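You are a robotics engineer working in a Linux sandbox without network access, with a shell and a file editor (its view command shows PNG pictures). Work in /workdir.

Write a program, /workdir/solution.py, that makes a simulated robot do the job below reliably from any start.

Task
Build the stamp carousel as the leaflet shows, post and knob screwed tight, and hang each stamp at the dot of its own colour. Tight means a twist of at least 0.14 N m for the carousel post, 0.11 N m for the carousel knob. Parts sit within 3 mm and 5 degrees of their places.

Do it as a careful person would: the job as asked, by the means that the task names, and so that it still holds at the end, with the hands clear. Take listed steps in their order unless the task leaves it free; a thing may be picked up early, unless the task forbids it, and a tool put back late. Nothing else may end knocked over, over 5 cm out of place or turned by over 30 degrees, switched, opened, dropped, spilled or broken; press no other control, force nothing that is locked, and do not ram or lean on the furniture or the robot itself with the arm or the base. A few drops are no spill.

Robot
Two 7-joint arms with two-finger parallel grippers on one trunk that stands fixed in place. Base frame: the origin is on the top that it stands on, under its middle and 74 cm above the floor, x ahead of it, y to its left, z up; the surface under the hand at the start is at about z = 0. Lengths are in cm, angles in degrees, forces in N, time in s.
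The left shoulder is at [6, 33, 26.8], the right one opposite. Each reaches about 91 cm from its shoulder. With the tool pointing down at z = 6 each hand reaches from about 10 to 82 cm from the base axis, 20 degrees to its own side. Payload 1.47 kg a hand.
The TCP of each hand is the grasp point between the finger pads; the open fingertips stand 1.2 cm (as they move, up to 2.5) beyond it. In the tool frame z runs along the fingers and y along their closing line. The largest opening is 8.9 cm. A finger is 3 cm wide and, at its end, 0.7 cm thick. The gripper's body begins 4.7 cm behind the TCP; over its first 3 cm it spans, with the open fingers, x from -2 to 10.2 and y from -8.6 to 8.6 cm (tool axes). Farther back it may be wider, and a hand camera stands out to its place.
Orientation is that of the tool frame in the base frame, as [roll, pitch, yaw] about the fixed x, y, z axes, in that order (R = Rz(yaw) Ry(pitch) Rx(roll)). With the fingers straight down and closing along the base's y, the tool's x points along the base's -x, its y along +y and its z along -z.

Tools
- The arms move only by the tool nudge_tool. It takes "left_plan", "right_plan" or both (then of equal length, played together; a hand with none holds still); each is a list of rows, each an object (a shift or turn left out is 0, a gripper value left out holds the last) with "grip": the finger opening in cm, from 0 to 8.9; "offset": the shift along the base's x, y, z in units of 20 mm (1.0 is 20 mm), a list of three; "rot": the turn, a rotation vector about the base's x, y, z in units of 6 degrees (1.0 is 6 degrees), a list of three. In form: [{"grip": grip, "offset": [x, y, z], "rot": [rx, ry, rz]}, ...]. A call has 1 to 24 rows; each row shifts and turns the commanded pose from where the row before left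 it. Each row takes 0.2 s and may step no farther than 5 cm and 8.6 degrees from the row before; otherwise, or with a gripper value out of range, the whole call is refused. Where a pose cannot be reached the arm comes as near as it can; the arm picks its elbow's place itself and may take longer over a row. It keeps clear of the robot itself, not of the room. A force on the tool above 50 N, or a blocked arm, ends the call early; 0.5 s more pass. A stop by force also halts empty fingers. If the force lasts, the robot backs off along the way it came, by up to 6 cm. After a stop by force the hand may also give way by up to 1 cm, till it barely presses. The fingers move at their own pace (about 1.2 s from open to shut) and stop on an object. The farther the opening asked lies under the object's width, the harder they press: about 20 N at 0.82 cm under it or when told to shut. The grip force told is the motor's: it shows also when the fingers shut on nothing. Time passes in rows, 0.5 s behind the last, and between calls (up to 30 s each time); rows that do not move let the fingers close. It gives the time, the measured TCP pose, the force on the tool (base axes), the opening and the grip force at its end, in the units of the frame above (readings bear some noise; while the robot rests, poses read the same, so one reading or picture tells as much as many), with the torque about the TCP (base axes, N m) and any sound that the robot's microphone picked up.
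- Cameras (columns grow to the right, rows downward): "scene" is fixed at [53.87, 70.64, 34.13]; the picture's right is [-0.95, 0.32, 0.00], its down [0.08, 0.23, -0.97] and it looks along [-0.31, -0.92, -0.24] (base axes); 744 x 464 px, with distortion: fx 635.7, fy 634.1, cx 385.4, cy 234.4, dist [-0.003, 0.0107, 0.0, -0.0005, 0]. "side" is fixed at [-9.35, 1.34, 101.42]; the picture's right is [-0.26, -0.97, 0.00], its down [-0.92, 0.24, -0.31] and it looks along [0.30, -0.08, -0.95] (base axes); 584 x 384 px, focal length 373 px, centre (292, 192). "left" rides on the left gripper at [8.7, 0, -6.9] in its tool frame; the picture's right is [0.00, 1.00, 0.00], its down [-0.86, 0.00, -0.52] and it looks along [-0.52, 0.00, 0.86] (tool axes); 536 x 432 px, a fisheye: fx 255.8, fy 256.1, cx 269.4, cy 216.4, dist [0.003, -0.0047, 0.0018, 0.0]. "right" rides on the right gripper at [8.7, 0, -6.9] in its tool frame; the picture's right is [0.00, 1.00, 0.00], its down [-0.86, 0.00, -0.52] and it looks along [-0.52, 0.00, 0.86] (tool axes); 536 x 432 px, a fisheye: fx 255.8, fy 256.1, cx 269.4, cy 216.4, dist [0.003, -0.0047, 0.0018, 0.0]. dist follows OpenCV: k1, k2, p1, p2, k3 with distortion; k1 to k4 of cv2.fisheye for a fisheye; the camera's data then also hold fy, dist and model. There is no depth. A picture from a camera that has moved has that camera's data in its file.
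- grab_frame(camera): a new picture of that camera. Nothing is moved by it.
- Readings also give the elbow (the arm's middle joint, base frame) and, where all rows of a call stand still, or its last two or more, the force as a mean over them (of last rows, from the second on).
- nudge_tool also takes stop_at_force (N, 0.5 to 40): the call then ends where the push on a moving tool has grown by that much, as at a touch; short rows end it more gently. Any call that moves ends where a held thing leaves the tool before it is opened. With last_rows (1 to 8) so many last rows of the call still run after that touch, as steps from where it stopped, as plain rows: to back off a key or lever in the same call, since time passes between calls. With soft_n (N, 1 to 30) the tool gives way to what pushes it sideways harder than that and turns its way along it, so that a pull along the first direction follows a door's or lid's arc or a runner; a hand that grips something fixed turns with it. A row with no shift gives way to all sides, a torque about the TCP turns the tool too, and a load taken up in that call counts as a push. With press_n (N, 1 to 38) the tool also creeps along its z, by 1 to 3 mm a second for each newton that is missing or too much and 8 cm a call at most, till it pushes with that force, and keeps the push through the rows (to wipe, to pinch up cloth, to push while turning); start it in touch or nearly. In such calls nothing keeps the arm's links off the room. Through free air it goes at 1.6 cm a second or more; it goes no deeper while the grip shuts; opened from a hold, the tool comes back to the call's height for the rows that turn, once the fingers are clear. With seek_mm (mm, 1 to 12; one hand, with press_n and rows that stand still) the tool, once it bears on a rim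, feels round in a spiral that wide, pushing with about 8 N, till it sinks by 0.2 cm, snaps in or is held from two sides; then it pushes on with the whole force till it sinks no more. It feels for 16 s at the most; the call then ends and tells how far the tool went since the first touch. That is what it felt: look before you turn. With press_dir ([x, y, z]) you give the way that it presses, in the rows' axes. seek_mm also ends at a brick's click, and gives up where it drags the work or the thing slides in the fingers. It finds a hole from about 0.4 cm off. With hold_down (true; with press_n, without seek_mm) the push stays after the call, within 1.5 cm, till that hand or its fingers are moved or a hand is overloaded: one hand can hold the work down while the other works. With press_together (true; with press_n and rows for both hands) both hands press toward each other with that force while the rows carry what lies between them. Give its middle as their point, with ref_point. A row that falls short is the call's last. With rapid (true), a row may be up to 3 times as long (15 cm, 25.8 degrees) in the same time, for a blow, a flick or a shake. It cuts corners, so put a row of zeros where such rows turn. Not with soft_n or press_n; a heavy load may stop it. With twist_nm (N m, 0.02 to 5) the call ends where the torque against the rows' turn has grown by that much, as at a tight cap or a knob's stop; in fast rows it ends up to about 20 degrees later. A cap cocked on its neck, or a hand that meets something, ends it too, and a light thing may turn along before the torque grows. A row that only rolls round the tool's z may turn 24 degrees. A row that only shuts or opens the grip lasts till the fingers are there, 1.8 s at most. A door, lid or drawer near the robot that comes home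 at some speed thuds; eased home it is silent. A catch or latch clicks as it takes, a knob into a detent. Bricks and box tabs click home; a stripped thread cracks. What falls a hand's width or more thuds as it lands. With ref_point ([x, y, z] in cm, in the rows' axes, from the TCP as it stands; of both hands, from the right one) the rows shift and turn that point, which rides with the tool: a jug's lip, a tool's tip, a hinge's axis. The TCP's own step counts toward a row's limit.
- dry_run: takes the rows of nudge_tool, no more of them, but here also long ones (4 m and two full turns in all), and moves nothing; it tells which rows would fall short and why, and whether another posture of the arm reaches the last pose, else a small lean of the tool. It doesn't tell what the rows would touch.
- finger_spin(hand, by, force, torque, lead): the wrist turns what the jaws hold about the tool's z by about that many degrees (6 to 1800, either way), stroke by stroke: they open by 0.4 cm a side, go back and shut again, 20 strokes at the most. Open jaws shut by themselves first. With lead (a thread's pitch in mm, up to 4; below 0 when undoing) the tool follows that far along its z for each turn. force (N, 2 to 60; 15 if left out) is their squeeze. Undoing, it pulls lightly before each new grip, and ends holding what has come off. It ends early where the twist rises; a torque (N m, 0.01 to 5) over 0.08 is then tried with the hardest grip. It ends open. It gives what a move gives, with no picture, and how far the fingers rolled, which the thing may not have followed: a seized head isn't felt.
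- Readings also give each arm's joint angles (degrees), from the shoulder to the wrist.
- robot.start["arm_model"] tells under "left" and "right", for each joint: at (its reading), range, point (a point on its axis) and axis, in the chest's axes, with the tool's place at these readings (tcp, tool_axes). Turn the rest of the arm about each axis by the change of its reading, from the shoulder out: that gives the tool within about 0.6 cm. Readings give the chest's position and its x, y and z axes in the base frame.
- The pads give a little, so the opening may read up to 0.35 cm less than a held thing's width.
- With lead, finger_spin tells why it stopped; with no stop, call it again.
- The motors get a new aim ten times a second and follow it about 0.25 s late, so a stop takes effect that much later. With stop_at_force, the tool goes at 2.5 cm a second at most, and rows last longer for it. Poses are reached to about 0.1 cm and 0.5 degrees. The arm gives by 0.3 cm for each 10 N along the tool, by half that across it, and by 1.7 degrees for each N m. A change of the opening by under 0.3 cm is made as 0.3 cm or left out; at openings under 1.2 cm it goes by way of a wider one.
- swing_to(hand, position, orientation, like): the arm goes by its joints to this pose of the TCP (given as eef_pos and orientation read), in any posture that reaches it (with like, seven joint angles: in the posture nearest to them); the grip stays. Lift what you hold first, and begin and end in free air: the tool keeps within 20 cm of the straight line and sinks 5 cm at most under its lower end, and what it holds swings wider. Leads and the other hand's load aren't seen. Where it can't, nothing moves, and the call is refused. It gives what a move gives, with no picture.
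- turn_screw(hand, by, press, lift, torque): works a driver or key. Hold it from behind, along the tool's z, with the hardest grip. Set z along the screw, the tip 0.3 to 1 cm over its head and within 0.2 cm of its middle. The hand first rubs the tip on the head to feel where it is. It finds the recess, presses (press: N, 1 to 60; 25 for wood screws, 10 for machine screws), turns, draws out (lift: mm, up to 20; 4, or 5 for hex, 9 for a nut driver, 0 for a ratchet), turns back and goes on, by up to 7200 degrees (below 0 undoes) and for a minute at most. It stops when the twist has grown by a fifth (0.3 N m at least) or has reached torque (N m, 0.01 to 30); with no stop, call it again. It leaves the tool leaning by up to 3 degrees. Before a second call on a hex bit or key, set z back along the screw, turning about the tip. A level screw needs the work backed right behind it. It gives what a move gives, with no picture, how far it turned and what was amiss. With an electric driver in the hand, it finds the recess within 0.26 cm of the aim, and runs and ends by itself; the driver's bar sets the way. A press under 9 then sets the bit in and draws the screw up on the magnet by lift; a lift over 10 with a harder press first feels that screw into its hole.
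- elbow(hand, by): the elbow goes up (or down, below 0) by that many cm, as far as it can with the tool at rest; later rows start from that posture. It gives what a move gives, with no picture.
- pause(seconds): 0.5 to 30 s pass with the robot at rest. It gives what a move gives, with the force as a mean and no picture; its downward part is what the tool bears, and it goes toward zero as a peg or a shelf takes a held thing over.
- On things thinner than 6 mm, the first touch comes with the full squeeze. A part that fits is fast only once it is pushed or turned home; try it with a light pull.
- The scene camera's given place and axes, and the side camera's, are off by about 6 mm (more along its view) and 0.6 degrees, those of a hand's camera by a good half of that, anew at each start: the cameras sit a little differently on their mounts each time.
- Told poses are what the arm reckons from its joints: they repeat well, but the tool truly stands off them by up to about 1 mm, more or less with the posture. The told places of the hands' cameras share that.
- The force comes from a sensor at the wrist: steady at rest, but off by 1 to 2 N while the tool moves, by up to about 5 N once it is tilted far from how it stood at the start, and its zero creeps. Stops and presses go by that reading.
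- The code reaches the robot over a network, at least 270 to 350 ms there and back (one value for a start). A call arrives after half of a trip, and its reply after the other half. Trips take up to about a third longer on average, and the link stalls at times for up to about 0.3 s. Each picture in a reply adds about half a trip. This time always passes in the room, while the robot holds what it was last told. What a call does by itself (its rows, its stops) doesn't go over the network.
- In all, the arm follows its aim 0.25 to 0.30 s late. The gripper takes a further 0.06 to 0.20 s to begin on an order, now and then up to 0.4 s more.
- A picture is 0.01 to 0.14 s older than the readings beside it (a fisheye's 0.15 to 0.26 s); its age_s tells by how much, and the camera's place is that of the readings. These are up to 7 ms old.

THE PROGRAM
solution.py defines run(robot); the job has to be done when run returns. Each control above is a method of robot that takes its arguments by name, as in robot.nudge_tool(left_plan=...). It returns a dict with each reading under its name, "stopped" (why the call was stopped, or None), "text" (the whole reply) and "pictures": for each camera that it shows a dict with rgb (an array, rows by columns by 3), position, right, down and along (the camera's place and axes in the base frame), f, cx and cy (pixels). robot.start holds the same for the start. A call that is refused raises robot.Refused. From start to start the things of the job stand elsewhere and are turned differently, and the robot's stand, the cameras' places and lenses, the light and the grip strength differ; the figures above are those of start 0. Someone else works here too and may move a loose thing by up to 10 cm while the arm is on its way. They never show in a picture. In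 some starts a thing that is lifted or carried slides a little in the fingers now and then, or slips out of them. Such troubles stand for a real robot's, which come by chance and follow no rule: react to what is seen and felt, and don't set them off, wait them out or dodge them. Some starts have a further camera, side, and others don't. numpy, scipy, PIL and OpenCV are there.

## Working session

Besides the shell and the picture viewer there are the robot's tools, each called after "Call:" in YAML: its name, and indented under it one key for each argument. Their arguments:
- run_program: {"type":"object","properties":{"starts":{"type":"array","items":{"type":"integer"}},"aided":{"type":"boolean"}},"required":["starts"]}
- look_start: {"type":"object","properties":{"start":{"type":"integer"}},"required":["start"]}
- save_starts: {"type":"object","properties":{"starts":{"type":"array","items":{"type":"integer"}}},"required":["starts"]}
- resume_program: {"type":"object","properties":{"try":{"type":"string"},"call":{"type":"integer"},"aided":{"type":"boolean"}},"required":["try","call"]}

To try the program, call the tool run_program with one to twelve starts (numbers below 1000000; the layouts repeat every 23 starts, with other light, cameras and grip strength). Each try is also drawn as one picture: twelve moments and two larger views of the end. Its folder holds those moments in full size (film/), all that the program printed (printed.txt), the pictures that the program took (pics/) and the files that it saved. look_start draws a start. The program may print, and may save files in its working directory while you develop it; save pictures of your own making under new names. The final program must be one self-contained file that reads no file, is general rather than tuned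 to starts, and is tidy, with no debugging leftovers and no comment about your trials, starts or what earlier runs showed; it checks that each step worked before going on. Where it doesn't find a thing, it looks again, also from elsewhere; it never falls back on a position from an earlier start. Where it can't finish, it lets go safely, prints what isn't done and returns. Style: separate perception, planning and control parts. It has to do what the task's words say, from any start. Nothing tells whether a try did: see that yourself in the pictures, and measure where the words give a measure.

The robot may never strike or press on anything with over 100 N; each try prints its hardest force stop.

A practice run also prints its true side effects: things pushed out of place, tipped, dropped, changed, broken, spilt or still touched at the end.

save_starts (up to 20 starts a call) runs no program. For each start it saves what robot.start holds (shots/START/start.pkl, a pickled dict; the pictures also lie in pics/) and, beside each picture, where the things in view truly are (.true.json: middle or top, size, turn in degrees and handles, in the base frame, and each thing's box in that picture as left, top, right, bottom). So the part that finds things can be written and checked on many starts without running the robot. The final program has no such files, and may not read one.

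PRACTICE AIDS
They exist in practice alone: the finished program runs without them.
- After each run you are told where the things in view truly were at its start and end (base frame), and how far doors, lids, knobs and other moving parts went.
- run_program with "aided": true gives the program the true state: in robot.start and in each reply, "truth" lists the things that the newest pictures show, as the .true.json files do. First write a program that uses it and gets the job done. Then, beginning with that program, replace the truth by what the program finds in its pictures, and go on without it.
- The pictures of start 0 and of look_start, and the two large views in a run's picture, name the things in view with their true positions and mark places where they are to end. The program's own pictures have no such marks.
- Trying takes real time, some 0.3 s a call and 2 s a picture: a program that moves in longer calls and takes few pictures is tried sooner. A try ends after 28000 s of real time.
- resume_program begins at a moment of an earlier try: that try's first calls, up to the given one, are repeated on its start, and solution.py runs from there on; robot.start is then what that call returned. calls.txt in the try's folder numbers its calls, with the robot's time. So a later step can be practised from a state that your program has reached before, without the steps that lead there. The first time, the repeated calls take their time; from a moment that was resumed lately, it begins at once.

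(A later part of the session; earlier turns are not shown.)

```bash
cd /workdir && cat src/70_job.py
```

```text
# =============================================================================
# The job
# =============================================================================

# Where the survey looks: x, distance from the wall, and the side that the camera is on.
SURVEY = [(28, 40, 90), (40, 40, 180), (36, 62, 180), (28, 60, -90), (16, 62, 0), (16, 40, 0),
          (18, 18, 20), (28, 18, 90), (40, 18, 160)]
STAMP_ORDER = {LARGE_DISC: (0, 4, 2, 6, 1, 5, 3, 7), SMALL_DISC: (0, 2, 1, 3)}
LEAD = {POST: 1.25, KNOB: 1.0}
# Twists in N m: what counts as tight, how much more is put on, and how much the post's rod takes from the fingers.
TIGHT, RESERVE, ROD_TWIST = {POST: 0.14, KNOB: 0.11}, 0.045, 0.07
STROKE = 10.0
# Where a thread is felt for, from where it was seen: along the tool's x and along its closing line.
PROBES = [(0, 0), (0.25, 0), (-0.25, 0), (0, 0.2), (0, -0.2), (0.5, 0), (-0.5, 0), (0.25, 0.2), (-0.25, -0.2),
          (0.25, -0.2), (-0.25, 0.2), (0.75, 0), (-0.75, 0)]
# How near its place a stamp has to be seen, as a distance and an angle: when just hung, later, at the least,
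# and to be set right without taking it out.
WELL_PLACED, STILL_PLACED, TOLERANCE, IN_FORK = (0.175, 3.3), (0.21, 3.9), (0.3, 5.0), (1.5, 60.0)
ELBOW_ROOM = 12.5


class Builder:
    """Works through the leaflet with the right hand; the left one only fetches what the right can't get at."""
    ATTEMPTS = 8

    def __init__(self, robot):
        right, left = Arm(robot, "right"), Arm(robot, "left")
        self.bench = Bench(Room.around(right.spheres()))
        self.right, self.left = Hand(right, left, self.bench), Hand(left, right, self.bench)
        self.hand, self.tight, self.stale = self.left, set(), True

    @property
    def arm(self):
        return self.hand.arm

    # ---- The course of the job

    def build(self):
        self.bench.note_wall([self.right.look()])
        self.attempt("make room round the foot", self.make_room)
        self.fasten(POST)
        self.attempt("put the large disc on", self.stack, LARGE_DISC)
        self.fill(LARGE_DISC)
        self.attempt("put the spacer on", self.stack, SPACER)
        self.attempt("put the small disc on", self.stack, SMALL_DISC)
        self.fasten(KNOB)
        self.fill(LARGE_DISC, SMALL_DISC)

    def attempt(self, what, step, *arguments):
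        """Do a step, and after any trouble back out, take stock if need be, and try again, at times with a new grip."""
        for number in range(self.ATTEMPTS):
            try:
                self.work_with(self.right)
                if number in (2, 4, 6):
                    self.empty_hand()
                return step(*arguments)
            except Trouble as trouble:
                print(f"Trying to {what}: {trouble}.")
                self.stale |= isinstance(trouble, (Missing, Dropped))
                if isinstance(trouble, Hopeless):
                    break
        raise Trouble(f"could not {what}")

    def work_with(self, hand):
        """Make this the working hand; the other one is emptied and taken out of the way."""
        if hand is not self.hand:
            self.empty_hand()
            self.hand.park()
            self.hand = hand

    def fasten(self, shape):
        self.attempt(f"put the {shape.name} on", self.stack, shape)
        self.attempt(f"screw the {shape.name} tight", self.screw, shape)

    def fill(self, *discs):
        """Hang the stamps crosswise, so that the carousel stays in balance, till all are seen in place."""
        stamps = [disc.stamps[k] for disc in discs for k in STAMP_ORDER[disc]]
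        for limits in (STILL_PLACED, STILL_PLACED, STILL_PLACED, TOLERANCE):
            self.attempt("inspect the discs", self.inspect, discs)
            amiss = [stamp for stamp in stamps if not self.bench.sits_well(stamp, *limits)]
            if not amiss:
                return
            for stamp in amiss if limits is not TOLERANCE else ():
                with contextlib.suppress(Trouble):
                    self.attempt(f"hang the {stamp.name}", self.hang, stamp)
        raise Trouble("not all stamps would go to their places")

    def undone(self):
        missing = [shape for shape in SEAT if shape not in self.bench.mounted]
        missing += [stamp for stamp in DISC_OF if not self.bench.sits_well(stamp, *TOLERANCE)]
        return ([f"{shape.name} not in place" for shape in missing]
                + [f"{shape.name} not tight" for shape in TIGHT if shape not in self.tight])

    def finish(self):
        """Put down what the hand still holds, and take the hand away."""
        self.attempt("put a part down", self.empty_hand)
        self.attempt("take the hand away", self.right.park)

    # ---- Looking

    def survey(self, distance, aside):
        pictures = []
        for x, from_wall, side in SURVEY:
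            point = np.array([x, self.bench.room.walls[0].point[1] + from_wall, 0.0])
            try:
                pictures.append(self.hand.view(point, distance, [side + aside]))
            except NoWay:
                continue
            if not self.bench.calibrated and len(pictures) > 1:
                self.bench.note_wall(pictures)
        if len(pictures) < 3:
            raise NoWay("the camera can't be brought over the table")
        return pictures

    def take_stock(self):
        """Survey the table, and do it again from other sides while a part of the kit is not found."""
        pictures, held = [], self.hand.load and self.hand.load.shape
        for distance, aside in ((38, 0), (32, 90), (30, -90)):
            pictures += self.survey(distance, aside)
            self.bench.take_stock(pictures, held)
            if self.bench.is_complete(held):
                break
        self.stale = False

    def locate(self, shape):
        """Where the thing is. After a surprise the table is surveyed first."""
        if self.stale or not {shape, FOOT} <= set(self.bench.things):
            self.take_stock()
        for needed in (FOOT, shape):
            if needed not in self.bench.things:
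                raise Hopeless(f"the {needed.name} is nowhere to be seen")
        return self.bench.things[shape]

    def read_label(self, stamp):
        """Look at a stamp's faces till it is plain which one has the label."""
        for distance in (20, 24, 17):
            thing = self.locate(stamp)
            if thing.label < 0.3:
                sides = thing.pose.yaw + np.array([0, 180]) if abs(thing.pose.rot[2, 0]) < 0.7 else range(0, 360, 90)
                if not self.bench.refit(stamp, [self.hand.view(thing.pose(UP), distance, sides, -10)]):
                    self.miss([stamp])

    def check_place(self, shape, pictures):
        """Measure a part from near by, if need be from a second place, and look whether its neighbours are there."""
        if shape in self.bench.mounted:
            self.follow_carousel(pictures, DISC_OF.get(shape))
            there = shape not in DISC_OF or self.bench.refit_mounted(shape, pictures)
        else:
            there = self.bench.refit(shape, pictures) or self.bench.refit(shape, pictures + self.hand.peek())
        self.miss(self.bench.gone(pictures[0]) if there else [shape])

    def miss(self, shapes):
        for shape in shapes:
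            if self.bench.doubt(shape):
                raise Missing(f"the {shape.name} is no longer in its place")

    def follow_carousel(self, pictures, disc=None):
        """Bring the carousel's pose up to date from pictures taken near it."""
        refit = self.bench.refit_carousel
        if not (refit(pictures, disc) or refit(pictures + self.hand.peek(), disc)):
            raise Missing("the carousel is no longer in its place")

    def check_mounted(self, shape, pictures):
        """Measure a part on the carousel; if the pictures don't show it there, it is lost."""
        is_disc = shape in STAMP_ORDER
        if not is_disc:
            self.follow_carousel(pictures, DISC_OF.get(shape))
        if not (self.bench.refit_carousel(pictures, shape) if is_disc else self.bench.refit_mounted(shape, pictures)):
            self.bench.forget(shape)
            raise Missing(f"the {shape.name} is not on the carousel")

    def views_round(self, point, distance, sides, lean):
        """Pictures of a point from those of the sides that the camera can get to."""
        pictures = []
        for side in sides:
            with contextlib.suppress(NoWay):
                pictures.append(self.hand.view(point, distance, [side], lean))
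        return pictures

    def inspect(self, discs):
        """Look at the hanging stamps from all round."""
        self.empty_hand()
        middle = self.locate(FOOT).pose((0, 0, np.mean([SEAT[disc] for disc in discs]) - 1.5))
        pictures = self.views_round(middle, 23, range(0, 360, 60), -15)
        for disc in discs:
            self.follow_carousel(pictures, disc)
            for stamp in self.bench.mounted.intersection(disc.stamps):
                if not self.bench.refit_mounted(stamp, pictures):
                    self.bench.forget(stamp)

    # ---- Carrying

    def reach_for(self, shape, plan):
        """Bring the open hand over the thing and check its place. Returns the thing and the grasp."""
        for _ in range(3):
            before = self.locate(shape)
            self.hand.withdraw()
            grasp = self.hand.go(plan(before))
            self.check_place(shape, [self.hand.look()])
            if pose_distance(before.pose, self.bench.things[shape].pose) < 1.2:
                return self.bench.things[shape], grasp
        raise Trouble(f"the {shape.name} does not stay in its place")

    def pick(self, shape, routes, ease=0.0):
        """Take a part in a way that suits one of the routes that the function gives."""
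        def plan(thing):
            ways_clear = exits(thing, self.bench, self.hand.obstacles([shape]))
            for handle in thing.handles + (thing.shape.end_handles if ease and not thing.stands else []):
                planner = self.hand.planner(handle.width + handle.spare, [shape], ease=ease)
                yield from plan_pick(planner, thing, handle, ways_clear, self.free(shape, routes()), self.arm.joints)

        self.hand.take(*self.reach_for(shape, plan))

    def free(self, shape, routes):
        obstacles = self.hand.obstacles([shape, FOOT, *self.bench.mounted])
        return [route for route in routes if route_is_free(route, shape, obstacles)]

    def carry(self, routes, follow):
        """Bring the held part to the start of a route and measure it there. Returns the route."""
        hand, shape = self.hand, self.hand.load.shape
        for _ in range(3):
            self.locate(FOOT)
            hand.withdraw()
            planner, options = hand.planner(self.arm.gap + SPARE, ease=0.4), self.free(shape, routes())
            route = options[hand.go(plan_place(planner, shape, hand.load.pose, options, self.arm.joints))]
            start = self.arm.aim
            follow([hand.look()])
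            route = min(routes(), key=lambda other: pose_distance(other[-1], route[-1]))
            if pose_distance(tool_path(route, hand.load.pose, shape)[0], start) < 2.5:
                hand.way_out = [start]
                return route
        raise Trouble(f"the {shape.name} or its place does not keep still")

    def fetch(self, shape, routes, follow):
        """Get the part to the start of a route. If there is no way, prepare for a better grip."""
        if self.hand.load and self.hand.load.shape is not shape:
            self.empty_hand()
        try:
            if not self.hand.load:
                if shape in DISC_OF:
                    self.read_label(shape)
                self.pick(shape, routes)
            route = self.carry(routes, follow)
            if self.hand.load.support < SEEN:
                raise NoWay(f"the {shape.name} sits oddly in the fingers")
            return route
        except NoWay as trouble:
            if shape in DISC_OF and self.bench.sits_well(shape, *TOLERANCE):
                raise Hopeless(f"the {shape.name} can't be hung any better") from trouble
            self.set_aside(shape)
            self.make_room()
            raise

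    def set_aside(self, shape):
        """Move a part to a free spot of the table.

        If the hand has no way to it, its neighbours are moved first, and at last the left hand tries.
        """
        moved = self.move_to_free_spot(shape)
        if not moved and not self.hand.load:
            place = self.locate(shape).middle
            for neighbour in self.bench.neighbours(shape):
                moved = moved or self.move_to_free_spot(neighbour, [place]) and self.move_to_free_spot(shape)
        if not moved and not self.hand.load:
            self.work_with(self.left)
            moved = self.move_to_free_spot(shape)
            self.work_with(self.right)
        if not moved:
            raise Hopeless(f"the {shape.name} can't be moved to a free spot")

    def move_to_free_spot(self, shape, away_from=()):
        """Put a part down in the open, upright or else lying, and tell whether the hand had a way to."""
        hand = self.hand
        near = (hand.held() if hand.load else self.locate(shape)).middle * (1, 1, 0)
        ways = [([UPRIGHT], shape.radius), (shape.falls, shape.height / 2 + 1)]
        for ease, (rests, size) in itertools.product((0.0, 0.7), ways):
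            spots = free_spots(self.bench, hand.obstacles([shape]), near, max(size, 2.5), away_from)
            if rests is shape.falls:
                planner = self.right.planner(shape.handle.width + SPARE, [shape])
                spots = handy_spots(planner, spots, self.right.arm.joints) if ease == 0 else spots
            routes = functools.partial(table_routes, spots, shape, rests)
            with contextlib.suppress(NoWay):
                if not hand.load:
                    self.pick(shape, routes, ease)
                place = self.carry(routes, lambda pictures: self.miss(self.bench.gone(pictures[0])))[-1]
                if hand.bring(place.shifted((3.5 if is_held_endwise(hand.load) else 1.5) * UP), 0.5, 5.0):
                    raise Missing("the free spot is taken")
                hand.bring(place.shifted(-0.3 * UP), 0.08, 2.5)
                hand.release(hand.load.at(place))
                return True
        return False

    def empty_hand(self):
        if self.hand.load:
            self.set_aside(self.hand.load.shape)

    def make_room(self):
        """Move the parts that stand where the carousel and the hand will need the room."""
        self.empty_hand()
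        centre = self.locate(FOOT).pose.pos
        for shape in self.bench.loose():
            if shape not in (POST, LARGE_DISC) and norm((self.locate(shape).middle - centre)[:2]) < ELBOW_ROOM:
                self.set_aside(shape)

    # ---- The stack

    def stack(self, shape):
        """Put a part down over the stud or the post, as far as it goes without turning."""
        hand = self.hand
        self.locate(FOOT)
        if shape in self.bench.mounted:
            return
        _, entry, seat = self.fetch(shape, lambda: stack_routes(self.bench, shape), self.follow_carousel)
        self.arm.settle(entry @ hand.load.pose.inverse())
        hand.way_out.append(self.arm.aim)
        if not (self.catch_thread(shape) if shape in LEAD else self.slip_over(shape)):
            raise Trouble(f"the {shape.name} does not go down to its seat")
        hand.release(hand.load.at(seat), mounted=True)
        if shape not in LEAD:
            hand.withdraw()
            self.check_mounted(shape, [hand.look()])

    def slip_over(self, shape):
        """Lower a part along the post, slowly at its tip and at the end, and tell whether it came to its seat."""
        seat, before = SEAT[shape], np.inf
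        for _ in range(4):
            for height, step in ((TIP[shape] - 1.5, 0.12), (seat + 0.9, 0.4), (seat - 0.4, 0.1)):
                if self.hand.lower(height, step):
                    break
            height = self.hand.held().pose.pos[2]
            if height < seat + 0.3 or before - 0.1 < height < seat + 1.0:
                return True
            before = height
            self.arm.seek(6.0)
        return False

    def catch_thread(self, shape):
        """Set a part on its thread, at one place after another till it is felt to be caught."""
        entry, height = self.arm.aim, 0.0
        for offset in PROBES:
            self.arm.settle(entry.shifted(turn(UP, azimuth(entry.rot[:, 1]) - 90) @ (*offset, height)))
            bears = self.hand.lower(SEAT[shape] - 0.8, 0.08)
            if bears and self.hand.held().pose.pos[2] > TIP[shape] + 0.4:
                bears = self.hand.lower(SEAT[shape] - 0.8, 0.08)
            if bears and self.hand.is_caught():
                return True
            self.arm.move(self.arm.aim.shifted(1.3 * UP))
            height = self.arm.aim.pos[2] - entry.pos[2]
        return False

    def screw(self, shape):
        """Spin a part down its thread from above; what the rod can't take of the twist goes in by the collar."""
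        def from_above(thing):
            upright = [grasp for grasp in grasps(thing, shape.handle) if grasp.pose.tilt > 179]
            return self.plan_grip(thing, upright)

        if self.arm.aim.tilt < 177 or norm((self.arm.aim.pos - self.bench.seat(shape).pos)[:2]) > 0.25:
            self.hand.close_on(*self.reach_for(shape, from_above))
        for _ in range(6):
            seated, tight = self.arm.spin(900, LEAD[shape], ROD_TWIST if shape is POST else TIGHT[shape] + RESERVE)
            self.hand.way_out = [self.arm.aim.shifted(9.0 * UP)]
            if seated:
                break
        if not (tight and shape is KNOB):
            self.wrench(shape, COLLAR if shape is POST else shape.handle)
        self.tight.add(shape)

    def plan_grip(self, thing, candidates, onward=lambda grip: grip):
        """Choices for gripping a mounted part, such that the tool can go on to where the function says."""
        planner = self.hand.planner(candidates[0].opening, [thing.shape])
        paths = {grasp: grasp.path(thing) for grasp in candidates}
        options = [(grasp.cost, [*path, onward(path[-1])], grasp) for grasp, path in paths.items()]
        return planner.choices(options, self.arm.joints)

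    def wrench(self, shape, handle):
        """Turn a part clockwise, stroke by stroke, till it bears the wanted twist and some more."""
        def swept(grip):
            return grip.turned(turn(UP, -STROKE), self.bench.seat(shape).pos)

        self.hand.close_on(*self.reach_for(shape, lambda thing: self.plan_grip(thing, grasps(thing, handle), swept)))
        grip = self.arm.aim
        for reserve in np.linspace(RESERVE, RESERVE / 2, 8):
            self.arm.shut()
            self.arm.move(swept(grip))
            twist = self.arm.unload(handle.width + handle.spare, self.bench.seat(shape).pos)
            self.arm.move(grip)
            if twist >= TIGHT[shape] + reserve:
                return
        raise Trouble(f"the {shape.name} does not take the twist")

    # ---- The stamps

    def hang(self, stamp):
        """Slide a stamp into the fork with its colour, or set it right there, and check how it hangs."""
        self.locate(FOOT)
        if self.bench.sits_well(stamp, *WELL_PLACED):
            return
        if not (self.bench.sits_well(stamp, *IN_FORK) and self.straighten(stamp)):
            self.slide(self.fetch(stamp, lambda: hanging_routes(self.bench, stamp),
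                                  lambda pictures: self.follow_carousel(pictures, DISC_OF[stamp])))
        self.hand.withdraw()
        pictures, seat = [self.hand.look()], self.bench.seat(stamp)
        self.follow_carousel(pictures, DISC_OF[stamp])
        if not (self.bench.refit_mounted(stamp, pictures) and self.bench.sits_well(stamp, *WELL_PLACED)):
            pictures += self.views_round(seat(3 * UP), 17, (seat.yaw - 35, seat.yaw + 35), -15)
            self.check_mounted(stamp, pictures)
        if not self.bench.sits_well(stamp, *WELL_PLACED):
            raise Trouble(f"the {stamp.name} hangs off its place")

    def straighten(self, stamp):
        """Lift a stamp just off its fork and set it down right. Tells whether the hand had a way to."""
        def place():
            return hanging_routes(self.bench, stamp)[0][-1]

        def plan(thing):
            motion = place().shifted(lift) @ thing.pose.inverse()
            for handle in thing.handles:
                yield from self.plan_grip(thing, grasps(thing, handle), lambda grip: motion @ grip)

        hand, lift = self.hand, 0.4 * UP
        self.empty_hand()
        try:
            thing, grasp = self.reach_for(stamp, plan)
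        except NoWay:
            return False
        hand.take(thing, replace(grasp, exit=(lift,)))
        hand.way_out = grasp.approach(thing)[:1]
        hand.bring(place().shifted(lift), 0.2, 3.5)
        hand.bring(place(), 0.1, 3.5)
        hand.release(hand.load.at(place()), mounted=True)
        return True

    def slide(self, route):
        """Take the held stamp along the route, feeling for anything in the way, and leave it at its end."""
        hand = self.hand
        for pose in route[1:-1]:
            if pose_distance(pose @ hand.load.pose.inverse(), self.arm.aim) > 0.05:
                hand.way_out.append(self.arm.aim)
                if hand.bring(pose, 0.4, 3.5) and hand.bring(pose, 0.2, 3.5):
                    raise Trouble(f"the {hand.load.shape.name} met something on its way in")
        for step in (0.2, 0.1):
            if not hand.bring(route[-1], step, 3.5) or hand.held().pose.pos[2] < route[-1].pos[2] + 0.5 - step:
                return hand.release(hand.load.at(route[-1]), mounted=True)
        raise Trouble(f"the {hand.load.shape.name} does not go down into its fork")


def run(robot):
    builder = Builder(robot)
    for part in (builder.build, builder.finish):
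        try:
            part()
        except Trouble as trouble:
            print(f"Stopping: {trouble}.")
    undone = builder.undone()
    print("Not done: " + ", ".join(undone) + "." if undone else "The carousel is built and all stamps hang.")
```

```bash
cd /workdir && cat src/30_bench.py src/24_fit.py && cat dev/pv.py
```

```text
class Bench:
    """What is known of the table: the room, the parts of the kit, and whatever else stands there."""

    def __init__(self, room):
        self.room, self.clutter, self.calibrated = room, None, False
        self.things, self.mounted, self._doubted, self._last_seen = {}, set(), {}, {}

    def others(self, *shapes):
        return [thing for shape, thing in self.things.items() if shape not in shapes]

    def loose(self):
        return [shape for shape in self.things if shape.handle and shape not in self.mounted]

    def is_complete(self, held):
        """Whether all parts are accounted for, and the loose ones were seen clearly."""
        return set(KIT) <= {held, *self.things} and all(self.things[shape].support > 0.45 for shape in self.loose())

    def neighbours(self, shape, reach=16.0):
        """The loose parts near a part, the nearest first."""
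        apart = {other: norm(self.things[other].middle - self.things[shape].middle) - other.radius
                 for other in self.loose() if other is not shape}
        return sorted((other for other in apart if apart[other] < reach), key=apart.get)

    def forget(self, shape):
        if shape in self.things:
            self._last_seen[shape] = self.things.pop(shape).middle
        self.mounted.discard(shape)

    def seat(self, shape):
        """Where a part belongs on the carousel as that now stands."""
        if shape in DISC_OF:
            return self.things[DISC_OF[shape]].pose @ DISC_OF[shape].place_of(shape)
        yaw = self.things[LARGE_DISC].pose.yaw if shape is SMALL_DISC else 0.0
        return Pose.upright(*self.things[FOOT].pose.pos[:2], SEAT[shape], yaw)

    def put(self, thing, mounted=False):
        """Note where a thing is; what rides on it goes along."""
        shape = thing.shape
        if shape in self.things and (shape is FOOT or shape in self.mounted):
            motion = thing.pose @ self.things[shape].pose.inverse()
            riders = self.mounted if shape is FOOT else [s for s in self.mounted if DISC_OF.get(s) is shape]
            self.things.update({s: self.things[s].at(motion @ self.things[s].pose) for s in riders})
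        self.things[shape] = thing
        self.mounted |= {shape} if mounted else set()

    def note_wall(self, pictures):
        wall = find_wall(pictures)
        self.room = replace(self.room, walls=(wall,)) if wall else self.room

    def refit(self, shape, pictures, needed=SEEN):
        """Look for a resting thing where it was last seen, and tell whether it is there."""
        others, views = self.others(shape), best_views(self.things[shape], pictures)
        thing, score = fit_on_table(self.things[shape], views, 0.7, others) if views else (None, 0.0)
        if score > needed:
            self.put(read_label(thing, pictures, others))
        return score > needed

    def gone(self, picture):
        """The loose parts that the picture shows to have left their places."""
        return [shape for shape in self.loose() if norm(self.things[shape].middle - picture.camera.pos) < 40
                and has_vanished(self.things[shape], picture, self.others(shape))]

    def doubt(self, shape):
        """Note that a picture did not show a part, and tell whether that is news: a survey outweighs one picture."""
        before, self._doubted[shape] = self._doubted.get(shape, np.inf), self.things[shape].middle
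        return norm(self._doubted[shape] - before) > 0.6

    def refit_carousel(self, pictures, disc=None):
        """Follow the carousel by the given disc, else by its highest one or its foot, and tell whether it is seen."""
        disc = disc or next((disc for disc in (SMALL_DISC, LARGE_DISC) if disc in self.mounted), None)
        if not disc:
            return self.refit(FOOT, pictures)
        level = self.things[disc].at(Pose.upright(*self.seat(disc).pos, self.things[disc].pose.yaw))
        others = self.others(disc)
        thing = fit_on_post(level, best_views(level, pictures), others)
        outline = sum(len(Trace(thing, picture, others, 1).points) for picture in pictures) * EDGE_SPACING
        seen = outline > 25 and thing.support > 0.4 and paint_match(thing, pictures, others) > 0.45
        if seen:
            self._put_disc(thing)
        return seen

    def _put_disc(self, thing):
        self.put(self.things[FOOT].at(Pose.upright(*thing.middle[:2])))
        self.put(thing)

    def refit_mounted(self, shape, pictures, needed=0.7 * SEEN):
        """Measure a part that isn't a disc on the carousel, and tell whether it is seen near its seat."""
        span = (0.7, 0.4, 0.05, 2, 2, 16) if shape in DISC_OF else (0.2, 0.2, 0.8, 0, 0, 0)
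        seat, others = self.seat(shape), self.others(shape)
        backward = shape in self.mounted and abs(wrap(self.things[shape].pose.yaw - seat.yaw)) > 90
        thing = Thing(shape, seat @ Pose.upright(0, 0, yaw=180 * backward), label=0.5)
        views = best_views(thing, pictures, 3)
        thing = fit(thing, views, span, thing.pose @ Pose(shape.handle.height * UP), others)
        seen = thing.support * paint_match(thing, views, others) > needed if views else False
        if seen:
            self.put(read_label(thing, views, others), mounted=True)
        return seen

    def sits_well(self, stamp, distance, angle):
        """Whether a stamp was last seen in its fork, within that distance and angle of its place."""
        if stamp not in self.mounted:
            return False
        seat, thing = self.seat(stamp), self.things[stamp]
        return (norm(thing.middle - thing.at(seat).middle) < distance
                and norm(rotvec(thing.pose.rot @ seat.rot.T)) < angle)

    def take_stock(self, pictures, held=None):
        """Check every resting thing against the pictures of a survey, and seek those that are not there."""
        mount = pictures[0].mount
        if not self.calibrated:
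            foot, _ = find(FOOT, Evidence(pictures, self.room), [], FOOT.stands)
            if not foot:
                return
            calibrate(mount, [foot], pictures, (4, 3, 2, 1.5, 1))
            self.note_wall(pictures)
            self.room = replace(self.room, leaflet=find_leaflet(pictures, self.room.walls[0]) or self.room.leaflet)
        evidence = Evidence(pictures, self.room)
        if self.mounted and not self.refit_carousel(pictures):
            self._seek_carousel(evidence)
        elsewhere = {held, FOOT, *self.mounted} if self.mounted else {held}
        missing = [shape for shape in KIT
                   if shape not in elsewhere and not (shape in self.things and self.refit(shape, pictures, 0.45))]
        for shape in missing:
            self.forget(shape)
        for shape in missing:
            self._seek(shape, evidence)
        if not self.calibrated:
            for thing in calibrate(mount, [thing for thing in self.others() if thing.stands], pictures, (1.5, 1, 0.8)):
                self.put(thing)
            self.calibrated = True
        self.clutter = Clutter(evidence, self.others(), self.room)

    def _seek_carousel(self, evidence):
        shape = LARGE_DISC if LARGE_DISC in self.mounted else FOOT
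        thing, score = find(shape, evidence, [], [Pose(SEAT.get(shape, 0.0) * UP)])
        if score > SEEN * 0.7:
            self.put(thing) if shape is FOOT else self._put_disc(thing)

    def _seek(self, shape, evidence):
        known = self.others(shape)
        if DISC_OF.get(shape) in self.mounted and self.refit_mounted(shape, evidence.pictures, SEEN):
            return
        thing, score = find(shape, evidence, known, shape.stands)
        if score < PLAIN and shape.falls:
            thing, score = max((thing, score), find(shape, evidence, known, shape.falls), key=lambda pair: pair[1])
        if score < PLAIN and shape in self._last_seen and shape.handle:
            places = [self._last_seen[shape], *(other.middle for other in known if other.shape is FOOT)]
            astray, match = find_astray(shape, evidence, known, places)
            thing, score = (astray, match) if match > max(score + 0.12, 0.42) else (thing, score)
        if score > SEEN and not (shape in DISC_OF and is_other_stamp(thing, evidence.pictures, known)):
            self.put(read_label(thing, evidence.pictures, known))
@dataclass(frozen=True)
class Thing:
    """A shape at a pose.

    support is the share of its outline that pictures bore out, and label is the weight of what
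    has been seen of a stamp's label facing the way that the pose says.
    """
    shape: Shape
    pose: Pose
    support: float = 0.0
    label: float = 0.0

    def at(self, pose):
        return replace(self, pose=pose)

    @property
    def middle(self):
        return self.pose(self.shape.height / 2 * UP)

    @property
    def hull(self):
        return self.pose(self.shape.hull)

    @property
    def handles(self):
        return [self.shape.handle, self.shape.handle.by_the_tips()] if self.stands else self.shape.side_handles

    @property
    def stands(self):
        return self.pose.tilt < 20


class Trace:
    """The outline of a thing as one picture should show it, and the edges that lie near it."""
    FAINT = 0.035

    def __init__(self, thing, picture, others, reach):
        eye = picture.camera.pos
        points, normals = thing.shape.outline(thing.pose.inverse()(eye))
        points, normals = thing.pose(points), normals @ thing.pose.rot.T
        seen = picture.shows(points + 0.06 * normals, [thing]) & picture.shows(points, others)
        self.picture, self.points, normals = picture, points[seen], normals[seen]
        self.pixels = picture.project(self.points)
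        along = unit(picture.project(self.points + 0.02 * unit(np.cross(normals, eye - self.points))) - self.pixels)
        self.normals = along[:, ::-1] * (1, -1)
        self.reach = int(np.ceil(reach)) + 1
        steps = np.arange(-self.reach - 1, self.reach + 2)[:, None, None]
        strip = picture.sample(self.pixels[:, None, None] + steps * self.normals[:, None, None]
                               + np.array([-1.2, 0, 1.2])[:, None] * along[:, None, None])
        line = strip.mean(2)
        self.slope = norm(line[:, 2:] - line[:, :-2]) / 2
        askew = norm(strip[:, 1:-1, 2] - strip[:, 1:-1, 0]) / 2.4
        contrast = (self.slope - 0.6 * askew).clip(0) / (line[:, 1:-1].mean(2) + 0.25)
        self.strength = contrast ** 2 / (contrast ** 2 + self.FAINT ** 2)

    def shifts(self, moved, camera=None):
        """How far the outline would move across itself, in pixels."""
        return ((self.picture.project(moved, camera) - self.pixels) * self.normals).sum(-1)

    def edges(self, doubt):
        """For each point the offset of its likeliest edge, and how much that edge counts."""
        before, here, after = self.slope[:, :-2], self.slope[:, 1:-1], self.slope[:, 2:]
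        offsets = (np.arange(1 - self.reach, self.reach)
                   + (0.5 * (before - after) / np.minimum(before - 2 * here + after, -1e-6)).clip(-0.5, 0.5))
        weight = ((here >= before) & (here >= after)) * self.strength[:, 1:-1] * np.exp(-0.5 * (offsets / doubt) ** 2)
        best = (weight * np.sqrt(here)).argmax(1)[:, None]
        return tuple(np.take_along_axis(a, best, 1)[:, 0] for a in (offsets, weight))


def displaced(frame, step):
    """The motion given by a shift and a turn (six numbers) in the frame's own axes."""
    return frame @ Pose(step[:3], Rotation.from_rotvec(step[3:], degrees=True).as_matrix()) @ frame.inverse()


def sensitivity(traces, frame):
    """Pixels of outline shift for each of the six ways of displacing a thing."""
    steps = 0.01 * np.eye(6)
    return np.vstack([np.column_stack([trace.shifts(displaced(frame, step)(trace.points)) / 0.01 for step in steps])
                      for trace in traces])


def best_vote(traces, jacobian, span, rng):
    """The displacement within the span that lays most of the outline on edges."""
    count = {1: 100, 2: 900, 3: 2500}.get(np.count_nonzero(span), 4000)
    steps = rng.uniform(-1, 1, (count, 6)) * span
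    steps[0] = 0
    reach = traces[0].reach
    strength = np.vstack([trace.strength * np.sqrt(trace.slope / ndimage.maximum_filter1d(trace.slope + 1e-6, 5, 1))
                          for trace in traces])
    strength = ndimage.gaussian_filter1d(strength, 0.3 + reach / 14, 1) - 0.5 * ndimage.uniform_filter1d(strength, 9, 1)
    some = rng.permutation(len(strength))[:500]
    offsets = np.round(steps @ jacobian[some].T).astype(int).clip(-reach, reach) + reach
    return steps[strength[some, offsets].mean(1).argmax()]


def fit(thing, pictures, span, frame=None, others=()):
    """Move a thing till its outline lies on the pictures' edges.

    span tells how far it may be off along and about the three axes of the frame,
    which is the thing's own unless another is given.
    """
    rng, span = np.random.default_rng(0), np.array(span, float)
    frame, total = frame or thing.pose, np.zeros(6)
    reach = 2.0
    for share, doubt in ((0, 0), (1, 0), (0.3, 0), (0, 1.5), (0, 1.0), (0, 0.8), (0, 0.8)):
        traces = [Trace(thing, picture, others, max(reach * share, 3)) for picture in pictures]
        if sum(len(trace.points) for trace in traces) < 12:
            return replace(thing, support=0.0)
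        jacobian = sensitivity(traces, frame)
        if doubt:
            offsets, weight = (np.concatenate(column) for column in zip(*(trace.edges(doubt) for trace in traces)))
            prior = np.diag(4 / (span + 1e-6) ** 2)
            step = np.linalg.solve(jacobian.T * weight @ jacobian + prior,
                                   jacobian.T @ (weight * offsets) - prior @ total)
        elif share:
            step = best_vote(traces, jacobian, span * share, rng)
        else:
            reach = min(40.0, np.percentile(norm(jacobian * span), 90))
            continue
        motion = displaced(frame, step)
        thing, frame, total = thing.at(motion @ thing.pose), motion @ frame, total + step
    return replace(thing, support=float(weight.mean()))
import sys; sys.path.insert(0,'/workdir/dev')
import pickle,glob,os,time
from cam import hs,vs,truth,start
from sol import *
np.set_printoptions(precision=2,suppress=True,linewidth=200)
class Fake:
    def __init__(s,start): s.start=start
def folder(n,s=None): return sorted(glob.glob(f'/workdir/runs/{n:03d}_start{"*" if s is None else s}'))[0]
def load(d,mount=None,first=True,only=None):
    "pictures of a run; each has .call"
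    L=pickle.load(open(d+'/log.pkl','rb')); S=L['start']; mount=mount or Mount()
    r,l=Arm(Fake(S),'right'),Arm(Fake(S),'left'); mast=np.vstack([beads(*c,2.0) for c in MAST_CAPSULES])
    files=[f for f in sorted(glob.glob(d+'/pics/*_right.png'),key=lambda f:int(os.path.basename(f).split('_')[0])) if int(os.path.basename(f).split('_')[0])>0]
    out=[]; k=0
    def add(data,i):
        p=Picture(data,r.pose,r.gap,mount,np.vstack([mast,l.spheres(),r.spheres(False)])); p.call=i; out.append(p)
    if first and 'right' in S.get('pictures',{}): add(S['pictures']['right'],0)
    for i,(name,kw,c) in enumerate(L['calls'],1):
        if 'right_eef_pos' in c: r.reading=l.reading=c
        if 'right' in c.get('pictures',{}):
            if only is None or only(i): add(dict(c['pictures']['right'],rgb=cv2.imread(files[k])[...,::-1]),i)
            k+=1
    return out,L
def bgr(pic,gain=170): return np.clip(pic.rgb[...,::-1]*gain,0,255).astype(np.uint8)
def draw(pic,things,others=(),zoom=4,size=None,at=None,gain=170,text=None):
    im=bgr(pic,gain)
    tr=[Trace(t,pic,[o for o in list(things)+list(others) if o is not t],3) for t in things]
    px=np.vstack([t.pixels for t in tr]+[np.zeros((0,2))])
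    if size is None: c=pic.size/2; size=pic.size
    else: c=pic.project(np.array(at,float)) if at is not None else (px.min(0)+px.max(0))/2 if len(px) else pic.size/2
    size=np.broadcast_to(size,2); o=np.round(c-size/2)
    M=np.array([[zoom,0,-o[0]*zoom],[0,zoom,-o[1]*zoom]],float)
    im=cv2.warpAffine(im,M,tuple(int(a*zoom) for a in size),flags=cv2.INTER_CUBIC)
    for t in tr:
        if not len(t.points): continue
        off,w=t.edges(.8)
        for p,k in zip(t.pixels,w): cv2.circle(im,tuple(int(v) for v in (p-o)*zoom*8),9 if zoom>2 else 5,(0,255,0) if k>.4 else (0,0,255),-1,cv2.LINE_AA,3)
    if text is not None: cv2.putText(im,str(text),(4,16),0,.55,(0,255,255),2)
    return im
def sheet(ims,n,name='a'): cv2.imwrite(f'/workdir/v/{name}.png',vs([hs(ims[i:i+n]) for i in range(0,len(ims),n)]))
def true_things(s):
    out={}
    for n,t in truth(s).items():
        x,y,_=t['centre']; z=t['foot_top_z'][0]; c=n.split()[0]
        if 'stamp' in n: out[c]=Thing(next(x for x in DISC_OF if x.name.startswith(c)),Pose.upright(x,y,z,t['yaw']-90))
        else:
            sh={'carousel':FOOT,'spacer':SPACER,'large':LARGE_DISC,'small':SMALL_DISC}[c]; out[sh.name]=Thing(sh,Pose.upright(x,y,z,t['yaw']))
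    return out
SETS=[(19,s) for s in (0,1,2,3,4,5,6,7,8,9,11)]+[(18,15),(18,18)]
def calibrated(n,s):
    m=Mount(); a,b,c=pickle.load(open('/workdir/dev/cal.pkl','rb'))[s]; m.error=Pose(a,b); P,L=load(folder(n,s),m)
    return P,{k:Thing(t.shape,Pose(*c[k])) for k,t in true_things(s).items()}
BY={s.name:s for s in KIT}
def state_at(L,call):
    "things known at a call (from notes)"
    things={}; mounted=set(); mount=Mount(); st=None
    for n in L['notes']:
        if n[0]>call: break
        if n[1]=='state':
            st=n[3]; things={BY[k]:Thing(BY[k],Pose(p,r),0,l) for k,(p,r,l) in st['bench']['things'].items()}; mount.error=Pose(*st['mount']); mounted={BY[k] for k in st['bench']['mounted']}
        elif n[1] in('refit','mounted','stock'): things[BY[n[2]]]=Thing(BY[n[2]],Pose(n[3],n[4]))
    return things,mounted,mount,st
def run_pics(n,s=None,calls=None):
    d=folder(n,s); L=pickle.load(open(d+'/log.pkl','rb')); mount=state_at(L,10**9)[2]
    P,L=load(d,mount,False,(lambda i:i in calls) if calls else None)
    for p in P:
        p.load=[Thing(BY[n[2]],Pose(n[3],n[4])) for n in L['notes'] if n[0]==p.call and n[1]=='hand']
    return P,L
def restore(L,call):
    "a Builder (no robot) as it was after that call"
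    things,mounted,mount,st=state_at(L,call); b=Builder(Fake(L['start'])); B=b.bench; s=st['bench']
    B.things,B.mounted,B.calibrated=things,mounted,True
    B.room=Room(tuple(Line(*w) for w in s['walls']),Line(*s['leaflet']))
    if s['clutter']: B.clutter=Clutter.__new__(Clutter); vars(B.clutter).update(s['clutter'])
    b.hand=b.right; b.hand.mount.error=mount.error; b.stale=False
    c=next(c for _,_,c in L['calls'][call-1::-1] if 'right_eef_pos' in c); b.arm.reading=b.left.arm.reading=c; b.arm.aim=b.arm.pose
    return b
def log(n,s=None): return pickle.load(open(folder(n,s)+'/log.pkl','rb'))
```

```bash
cd /workdir && cat src/28_find.py
```

```text
# Scores of a fit from which a thing counts as seen, and as plainly seen.
SEEN, PLAIN = 0.33, 0.55


def tones(rgb):
    """Colours in the terms of PAINTS."""
    red, green, blue = np.moveaxis(np.log(rgb + 0.03), -1, 0)
    return np.stack([(red + green + blue) / 3, red - green, blue - green], -1)


def likeness(tone, paint):
    """From one where the tone is that of the paint to zero where it is clearly another."""
    middle, leeway = np.array(PAINTS[paint], np.float32)
    excess = (np.abs(tone - middle) - leeway).clip(0) / (0.35 * leeway + (0.0, 0.012, 0.015))
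    return np.exp(-(excess ** 2).sum(-1))


class Evidence:
    """What several pictures together say of the space over the table.

    odds tell how likely a thing is at each place: it is seldom beside the leaflet and never in a wall.
    """
    CELL, LEVELS = 0.4, 50

    def __init__(self, pictures, room):
        self.pictures, self.wall = pictures, room.walls[0]
        self.points = grid(np.arange(-8, 68, self.CELL), self.wall.point[1] + np.arange(-6, 92, self.CELL))
        ahead = room.leaflet.distance(self.points)
        self.odds = (self.wall.distance(self.points) > 0.3) * (ahead > -9) * np.where(ahead > -1, 1.0, 0.7)
        self._levels, self._layers = {}, {}

    def level(self, index):
        """For each picture the tones at that height, and where it shows them."""
        if index not in self._levels:
            points = self.points + (index + 0.5) * self.CELL * UP
            self._levels[index] = (
                np.array([tones(picture.colours(points)) for picture in self.pictures], np.float16),
                np.array([picture.shows(points) for picture in self.pictures]))
        return self._levels[index]

    def layer(self, paint, index):
        """The share of the pictures that show the paint at each point of that height. Broad wood is no stamp's."""
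        if (paint, index) not in self._layers:
            tone, seen = self.level(index)
            share = ((likeness(tone, paint) * seen).sum(0) / (seen.sum(0) + 1)).astype(np.float32)
            self._layers[paint, index] = ndimage.white_tophat(share, 9) if paint == "wood" else share
        return self._layers[paint, index]

    def vacant(self, things):
        """Which cells of the space are outside the things."""
        cells = np.ones((*self.points.shape[:2], self.LEVELS), bool)
        heights = (np.arange(self.LEVELS)[:, None] + 0.5) * self.CELL * UP
        for thing in things:
            near = norm((self.points - thing.middle)[..., :2]) < norm((thing.hull - thing.middle)[:, :2]).max() + 1.5
            cells[near] &= barrel_distance(self.points[near][:, None] + heights, barrels_of([thing])) > 0.1
        return cells

    def _mean_over(self, paint, offsets, vacant):
        width, depth = self.points.shape[:2]
        total = np.zeros((width, depth), np.float32)
        for i, j, k in np.floor(offsets / self.CELL + (0.5, 0.5, 0)).astype(int).clip((-99, -99, 0), None):
            source = np.s_[max(i, 0):width + min(i, 0), max(j, 0):depth + min(j, 0)]
            target = np.s_[max(-i, 0):width - max(i, 0), max(-j, 0):depth - max(j, 0)]
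            total[target] += self.layer(paint, k)[source] * (1 if vacant is None else vacant[source][..., k])
        return total / len(offsets)

    def matches(self, shape, rest, vacant):
        """The likeliest poses of a shape that rests in that way in and over vacant cells, with their scores."""
        vacant = vacant if rest is ON_PLATE else np.logical_and.accumulate(vacant, 2)
        painted = shape.lying_probes if rest.tilt else shape.probes
        probes = [(paint, rest(points), vacant) for paint, points in painted]
        probes += [("plate" if rest is ON_PLATE else "bare", surround(shape, rest) + floor_of(rest) * UP, None)]
        period = shape.period if rest.tilt < 1 or rest.tilt > 179 else 360
        reach = max(norm(points[:, :2]).max() for _, points, _ in probes)
        best, yaws = np.full(self.odds.shape, -np.inf), np.zeros(self.odds.shape)
        for yaw in np.arange(0, max(period, 1), np.clip(50 / reach, 5, 20)):
            score = np.mean([np.log(0.08 + self._mean_over(paint, points @ turn(UP, yaw).T, cells))
                             for paint, points, cells in probes], 0)
            yaws[score > best] = yaw
            best = np.maximum(best, score)
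        best = np.exp(best) * self.odds
        peaks = np.argwhere(best == ndimage.maximum_filter(best, 7))
        peaks = peaks[np.argsort(-best[tuple(peaks.T)])[:20]]
        return [(best[i, j], Pose.upright(*self.points[i, j, :2], yaw=yaws[i, j]) @ rest) for i, j in peaks]

    def free_matches(self, shape, lead, vacant, count=3000):
        """Likely poses of any kind in the vacant cells, the best first.

        They are sought round the blobs of one of the shape's paints, the one with the number lead.
        """
        def score(middles, rots):
            total = 1.0 * (middles[:, 2] + (rots[:, 2] @ (shape.hull - core).T).min(1) > -0.4)
            for (_, points), volume in zip(probes, volumes):
                cells = (middles[:, None] + (points - core) @ rots.transpose(0, 2, 1) - corner) / self.CELL
                total *= 0.08 + ndimage.map_coordinates(volume, np.moveaxis(cells, -1, 0), order=1).mean(1)
            return total

        probes, corner = shape.lying_probes, self.points[0, 0] + self.CELL / 2 * UP
        core = probes[lead][1].mean(0)
        volumes = [np.stack([self.layer(paint, k) for k in range(vacant.shape[2])], -1) for paint, _ in probes]
        volumes[lead] = (volumes[lead] - 2 * ndimage.uniform_filter(volumes[lead], 13, mode="constant")).clip(0)
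        volumes = [volume * vacant for volume in volumes]
        dense, rng, matches = ndimage.uniform_filter(volumes[lead], 3), np.random.default_rng(0), []
        peaks = np.argwhere((dense == ndimage.maximum_filter(dense, 9)) & (dense > 0.15))
        for peak in peaks[np.argsort(-dense[tuple(peaks.T)])[:15]]:
            middles, rots = corner + peak * self.CELL, np.eye(3)
            for shift, angle in ((0.6, 180), (0.3, 20), (0.15, 10)):
                turns = Rotation.from_rotvec(rng.normal(0, angle, (count, 3)), degrees=True).as_matrix()
                middles = np.resize(middles, (count, 3)) + rng.normal(0, shift, (count, 3))
                rots = turns @ np.resize(rots, turns.shape)
                scores = score(middles, rots)
                best = np.argsort(-scores)[:40]
                middles, rots = middles[best], rots[best]
            matches.append((scores.max(), Pose(middles[0] - rots[0] @ core, rots[0])))
        return [pose for _, pose in sorted(matches, key=lambda match: -match[0])]


def floor_of(rest):
    return rest.pos[2] if rest is ON_PLATE else 0.0


@functools.lru_cache(maxsize=None)
def surround(shape, rest):
    """Points on the table just round a resting shape."""
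    hulls = [cv2.convexHull(rest(points)[:, :2].astype(np.float32)) for _, points in shape.filling]
    plan = np.vstack(hulls)[:, 0]
    around = np.random.default_rng(0).uniform(plan.min(0) - 1.5, plan.max(0) + 1.5, (600, 2))
    apart = np.array([min(-cv2.pointPolygonTest(hull, point, True) for hull in hulls) for point in around])
    return np.pad(scattered(around[(apart > 0.5) & (apart < 1.0)], 20), ((0, 0), (0, 1)))


def best_views(thing, pictures, count=5):
    """The pictures that show the thing largest."""
    points = thing.pose(np.vstack([points for _, points in thing.shape.probes]))
    size = [picture.shows(points).mean() / norm(picture.camera.pos - thing.pose.pos) for picture in pictures]
    return [pictures[i] for i in np.argsort(size)[::-1][:count] if size[i] > 0]


def paint_match(thing, pictures, others=()):
    """How well the pictures show the thing's paints where they belong. Dots may bear a sheen; a near hand shades."""
    shares, weights = [], []
    shaded = any(norm(picture.tool.pos - thing.middle) < 16 for picture in pictures)
    for paint, points in thing.shape.probes:
        points, own = thing.pose(points), [solid for solid in thing.shape.solids if solid.paint in (paint, "sheet")]
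        rgb = np.vstack([picture.colours(points)[picture.shows(points, [thing, *others], own)] for picture in pictures])
        readings = [rgb] + shaded * [1.6 * rgb] + (len(points) == 1) * [(rgb - 0.15).clip(0), (rgb - 0.3).clip(0)]
        if len(rgb):
            shares.append(likeness(tones(np.array(readings)), paint).max(0).mean())
            weights.append(min(len(rgb) / len(points), 0.5))
    return float(np.exp(np.average(np.log(0.08 + np.array(shares)), weights=weights))) if shares else 0.0


def has_vanished(thing, picture, others):
    """Whether the picture shows bare table where the thing should be."""
    points = thing.pose(np.vstack([points for _, points in thing.shape.probes]))
    seen = picture.shows(points, others)
    return (seen.mean() > 0.8 and likeness(tones(picture.colours(points[seen])), "bare").mean() > 0.7
            and paint_match(thing, [picture], others) < 0.35)


def is_other_stamp(stamp, pictures, others):
    """Whether what was taken for this stamp looks clearly more like one of another colour."""
    views = best_views(stamp, pictures)
    match = {shape: paint_match(Thing(shape, stamp.pose), views, others) for shape in DISC_OF}
    return max(match.values()) > match[stamp.shape] + 0.15


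def read_label(stamp, pictures, others=()):
    """A stamp with its front on the side that looks less like bare wood; any other thing as it is."""
    if stamp.shape not in DISC_OF:
        return stamp
    along = np.linspace(-1, 1, 7) * (stamp.shape.length / 2 - 0.6)
    lead = stamp.label
    for side, picture in itertools.product((1, -1), pictures):
        face = stamp.pose([(side * 0.98, y, z) for y in along for z in (0.55, 0.72, 0.9)])
        ray, seen = picture.camera.pos - face.mean(0), picture.shows(face, [stamp, *others])
        pixels = picture.focal[0] * side * (ray @ stamp.pose.rot[:, 0]) / (ray @ ray)
        if pixels > 1.5 and seen.mean() > 0.5:
            _, red, blue = tones(picture.colours(face[seen])).mean(0)
            lead += side * np.clip(0.27 - (red - blue), -0.1, 0.1) * min(pixels - 1.5, 4.0)
    return replace(stamp, pose=stamp.pose @ Pose.upright(0, 0, yaw=0 if lead >= 0 else 180), label=abs(lead))


def fit_on_table(thing, pictures, reach, others=()):
    """Fit a resting thing, which can only slide and turn. Returns it with a score up to about one."""
    turns = thing.shape.period or not thing.stands
    span, frame = (reach, reach, 0, 0, 0, 16 if turns else 0), Pose.upright(*thing.middle[:2])
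    best = fit(thing, pictures, span, frame, others)
    if isinstance(thing.shape, Stamp) and thing.stands and best.support < 0.6:
        turned = [best.at(best.pose @ Pose.upright(0, 0, yaw=yaw)) for yaw in (-60, -30, 30, 60, 90)]
        best = max([best] + [fit(stamp, pictures, span, frame, others) for stamp in turned], key=lambda t: t.support)
    return best, best.support * paint_match(best, pictures, others)


def fit_on_post(disc, pictures, others):
    """Fit a mounted disc, which spins and rocks.

    Its dots tell which fork is which, but only pictures from several sides show them reliably;
    with fewer, the disc is taken to have turned as little as may be.
    """
    def spun(thing, angle):
        return thing.at(thing.pose @ Pose.upright(0, 0, yaw=angle))

    best = fit(disc, pictures, (0.15, 0.15, 0.12, 2.5, 2.5, 10), others=others)
    if best.support < 0.55:
        rough = max((fit(spun(disc, angle), pictures, (0.7, 0.7, 0, 0, 0, 10), others=others)
                     for angle in np.arange(0, disc.shape.bearings[1], 15)), key=lambda thing: thing.support)
        again = fit(rough, pictures, (0.15, 0.15, 0.12, 2.5, 2.5, 3), others=others)
        best = again if again.support > best.support + 0.05 else best
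    alike = [spun(best, angle) for angle in disc.shape.bearings]
    if len(pictures) > 3:
        return max(alike, key=lambda thing: paint_match(thing, pictures, others))
    return min(alike, key=lambda thing: abs(wrap(thing.pose.yaw - disc.pose.yaw)))


def is_held_endwise(load):
    """Whether the pads close along a held thing's axis, so that it may swing down about it."""
    return abs(load.pose.axis[1]) > 0.9


def fit_in_hand(load, picture):
    """Fit a held thing, given in the tool's frame.

    One picture says little about depth, so the thing is taken to sit as it was gripped, but for a
    small slide along its axis, unless the picture plainly shows it elsewhere between the pads.
    """
    shape, thing, closing = load.shape, load.at(picture.tool @ load.pose), picture.tool.rot[:, 1]
    if is_held_endwise(load):
        return load
    axis = unit(thing.pose.axis - (thing.pose.axis @ closing) * closing)
    frame = Pose(picture.tool((0, 0, PAD_DEPTH)), np.column_stack([np.cross(closing, axis), closing, axis]))
    swing, spin = min(3.0, 14.0 / max(shape.handle.height, shape.radius)), 12 if shape.period else 0
    snug, wide = (0.3 * (shape in DISC_OF.values()), 0.06, 0.4, 0.5, swing, spin), (0.9, 0.06, 1.2, 0.5, 9, spin)
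    down, sags = unit(closing[2] * closing - UP), np.arange(0, min(shape.height - shape.handle.height + 0.8, 3.5), 0.6)
    near, *lower = (fit(thing.at(thing.pose.shifted(sag * down)), [picture], snug, frame) for sag in sags)
    sunk = max(near, *lower, key=lambda other: other.support)
    far = max(sunk, *(fit(other, [picture], wide, frame) for other in (thing, sunk)),
              key=lambda other: other.support + 0.12 * (other is sunk))
    slid = near.support < min(far.support - 0.15, 0.7) and norm(far.hull - near.hull).max() > 0.45
    best = far if slid else near
    return best.at(picture.tool.inverse() @ best.pose) if best.support > SEEN else replace(load, support=best.support)


def find(shape, evidence, known, rests):
    """The best match for the shape where no known thing is, and its score; None and 0 if none."""
    vacant = evidence.vacant(known)
    matches = sorted((match for rest in rests for match in evidence.matches(shape, rest, vacant)), key=lambda m: -m[0])
    found = [(None, 0.0)]
    for rank, (score, pose) in enumerate(matches[:24]):
        plain = max(match for _, match in found) > PLAIN
        if score < 0.25 or plain and (rank > 3 or score < 0.7 * matches[0][0]):
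            break
        thing = Thing(shape, pose)
        thing, match = fit_on_table(thing, best_views(thing, evidence.pictures), 0.9, known)
        found.append((thing, match * (evidence.wall.distance(thing.hull).min() > -0.5)))
    return max(found, key=lambda pair: pair[1])


def find_astray(shape, evidence, known, places):
    """Like find, for a shape that has come to lean or lie on something else, not far from one of the places."""
    near = (np.min([norm(evidence.points - place) for place in places], 0) < 20) & (evidence.odds > 0)
    vacant, found = evidence.vacant(known)[..., :34] & near[..., None], [(None, 0.0)]
    for lead in range(len(shape.probes[:2])):
        for rough in evidence.free_matches(shape, lead, vacant)[:2]:
            views = best_views(Thing(shape, rough), evidence.pictures)
            for spin in range(0, 180 if shape in DISC_OF else 1, 45) if views else ():
                thing = Thing(shape, rough @ Pose.upright(0, 0, yaw=spin))
                for span in ((0.6, 0.6, 0.6, 14, 14, 25), (0.3, 0.3, 0.3, 6, 6, 10)):
                    thing = fit(thing, views, span, Pose(thing.middle, thing.pose.rot), known)
                found.append((thing, thing.support * paint_match(thing, views, known)))
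    return max(found, key=lambda pair: pair[1])


class Clutter:
    """Whatever else stands on the table: the space through which no picture shows bare table."""
    LEVELS = range(1, 36, 2)

    def __init__(self, evidence, known, room):
        ground = evidence.points + 0.6 * UP
        solid = (barrel_distance(ground, barrels_of(known)) > 1.6) & (room.distance(ground) > 1.5)
        layers = []
        for index in self.LEVELS:
            tone, seen = evidence.level(index)
            bare = ((likeness(tone, "bare") > 0.5) & seen).sum(0)
            solid = ndimage.binary_opening(solid & (seen.sum(0) > 1) & (bare <= 0.15 * seen.sum(0)), np.ones((2, 2)))
            layers.append(ndimage.maximum_filter(solid, 2)[::2, ::2])
        self.cell, self.corner = 2 * evidence.CELL, ground[0, 0]
        free = ~np.stack(layers, -1)
        self.field = ndimage.distance_transform_edt(free) * self.cell - 0.6 if not free.all() else free * 100.0

    def distance(self, points):
        cells = (points - self.corner) / self.cell
        inside = cells.clip(0, np.array(self.field.shape) - 1)
        return np.hypot(ndimage.map_coordinates(self.field, np.moveaxis(inside, -1, 0), order=1).clip(0),
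                        norm(cells - inside) * self.cell)


def barrels_of(things):
    """The enclosing cylinders of things, in the base frame."""
    return np.vstack([np.zeros((0, 7))] + [
        np.column_stack([thing.pose(b[:, :3]), thing.pose(b[:, 3:6]), b[:, 6]])
        for thing in things for b in [thing.shape.barrels]])


def barrel_distance(points, barrels):
    """Distance from each point to the nearest of the cylinders."""
    if not len(barrels):
        return np.full(points.shape[:-1], np.inf)
    middle, along = (barrels[:, :3] + barrels[:, 3:6]) / 2, barrels[:, 3:6] - barrels[:, :3]
    height = points @ unit(along).T - (middle * unit(along)).sum(1)
    squared = (points ** 2).sum(-1)[..., None] - 2 * points @ middle.T + (middle ** 2).sum(1) - height ** 2
    out, over = np.sqrt(squared.clip(0)) - barrels[:, 6], np.abs(height) - norm(along) / 2
    return (np.hypot(out.clip(0), over.clip(0)) + np.maximum(out, over).clip(None, 0)).min(-1)
```

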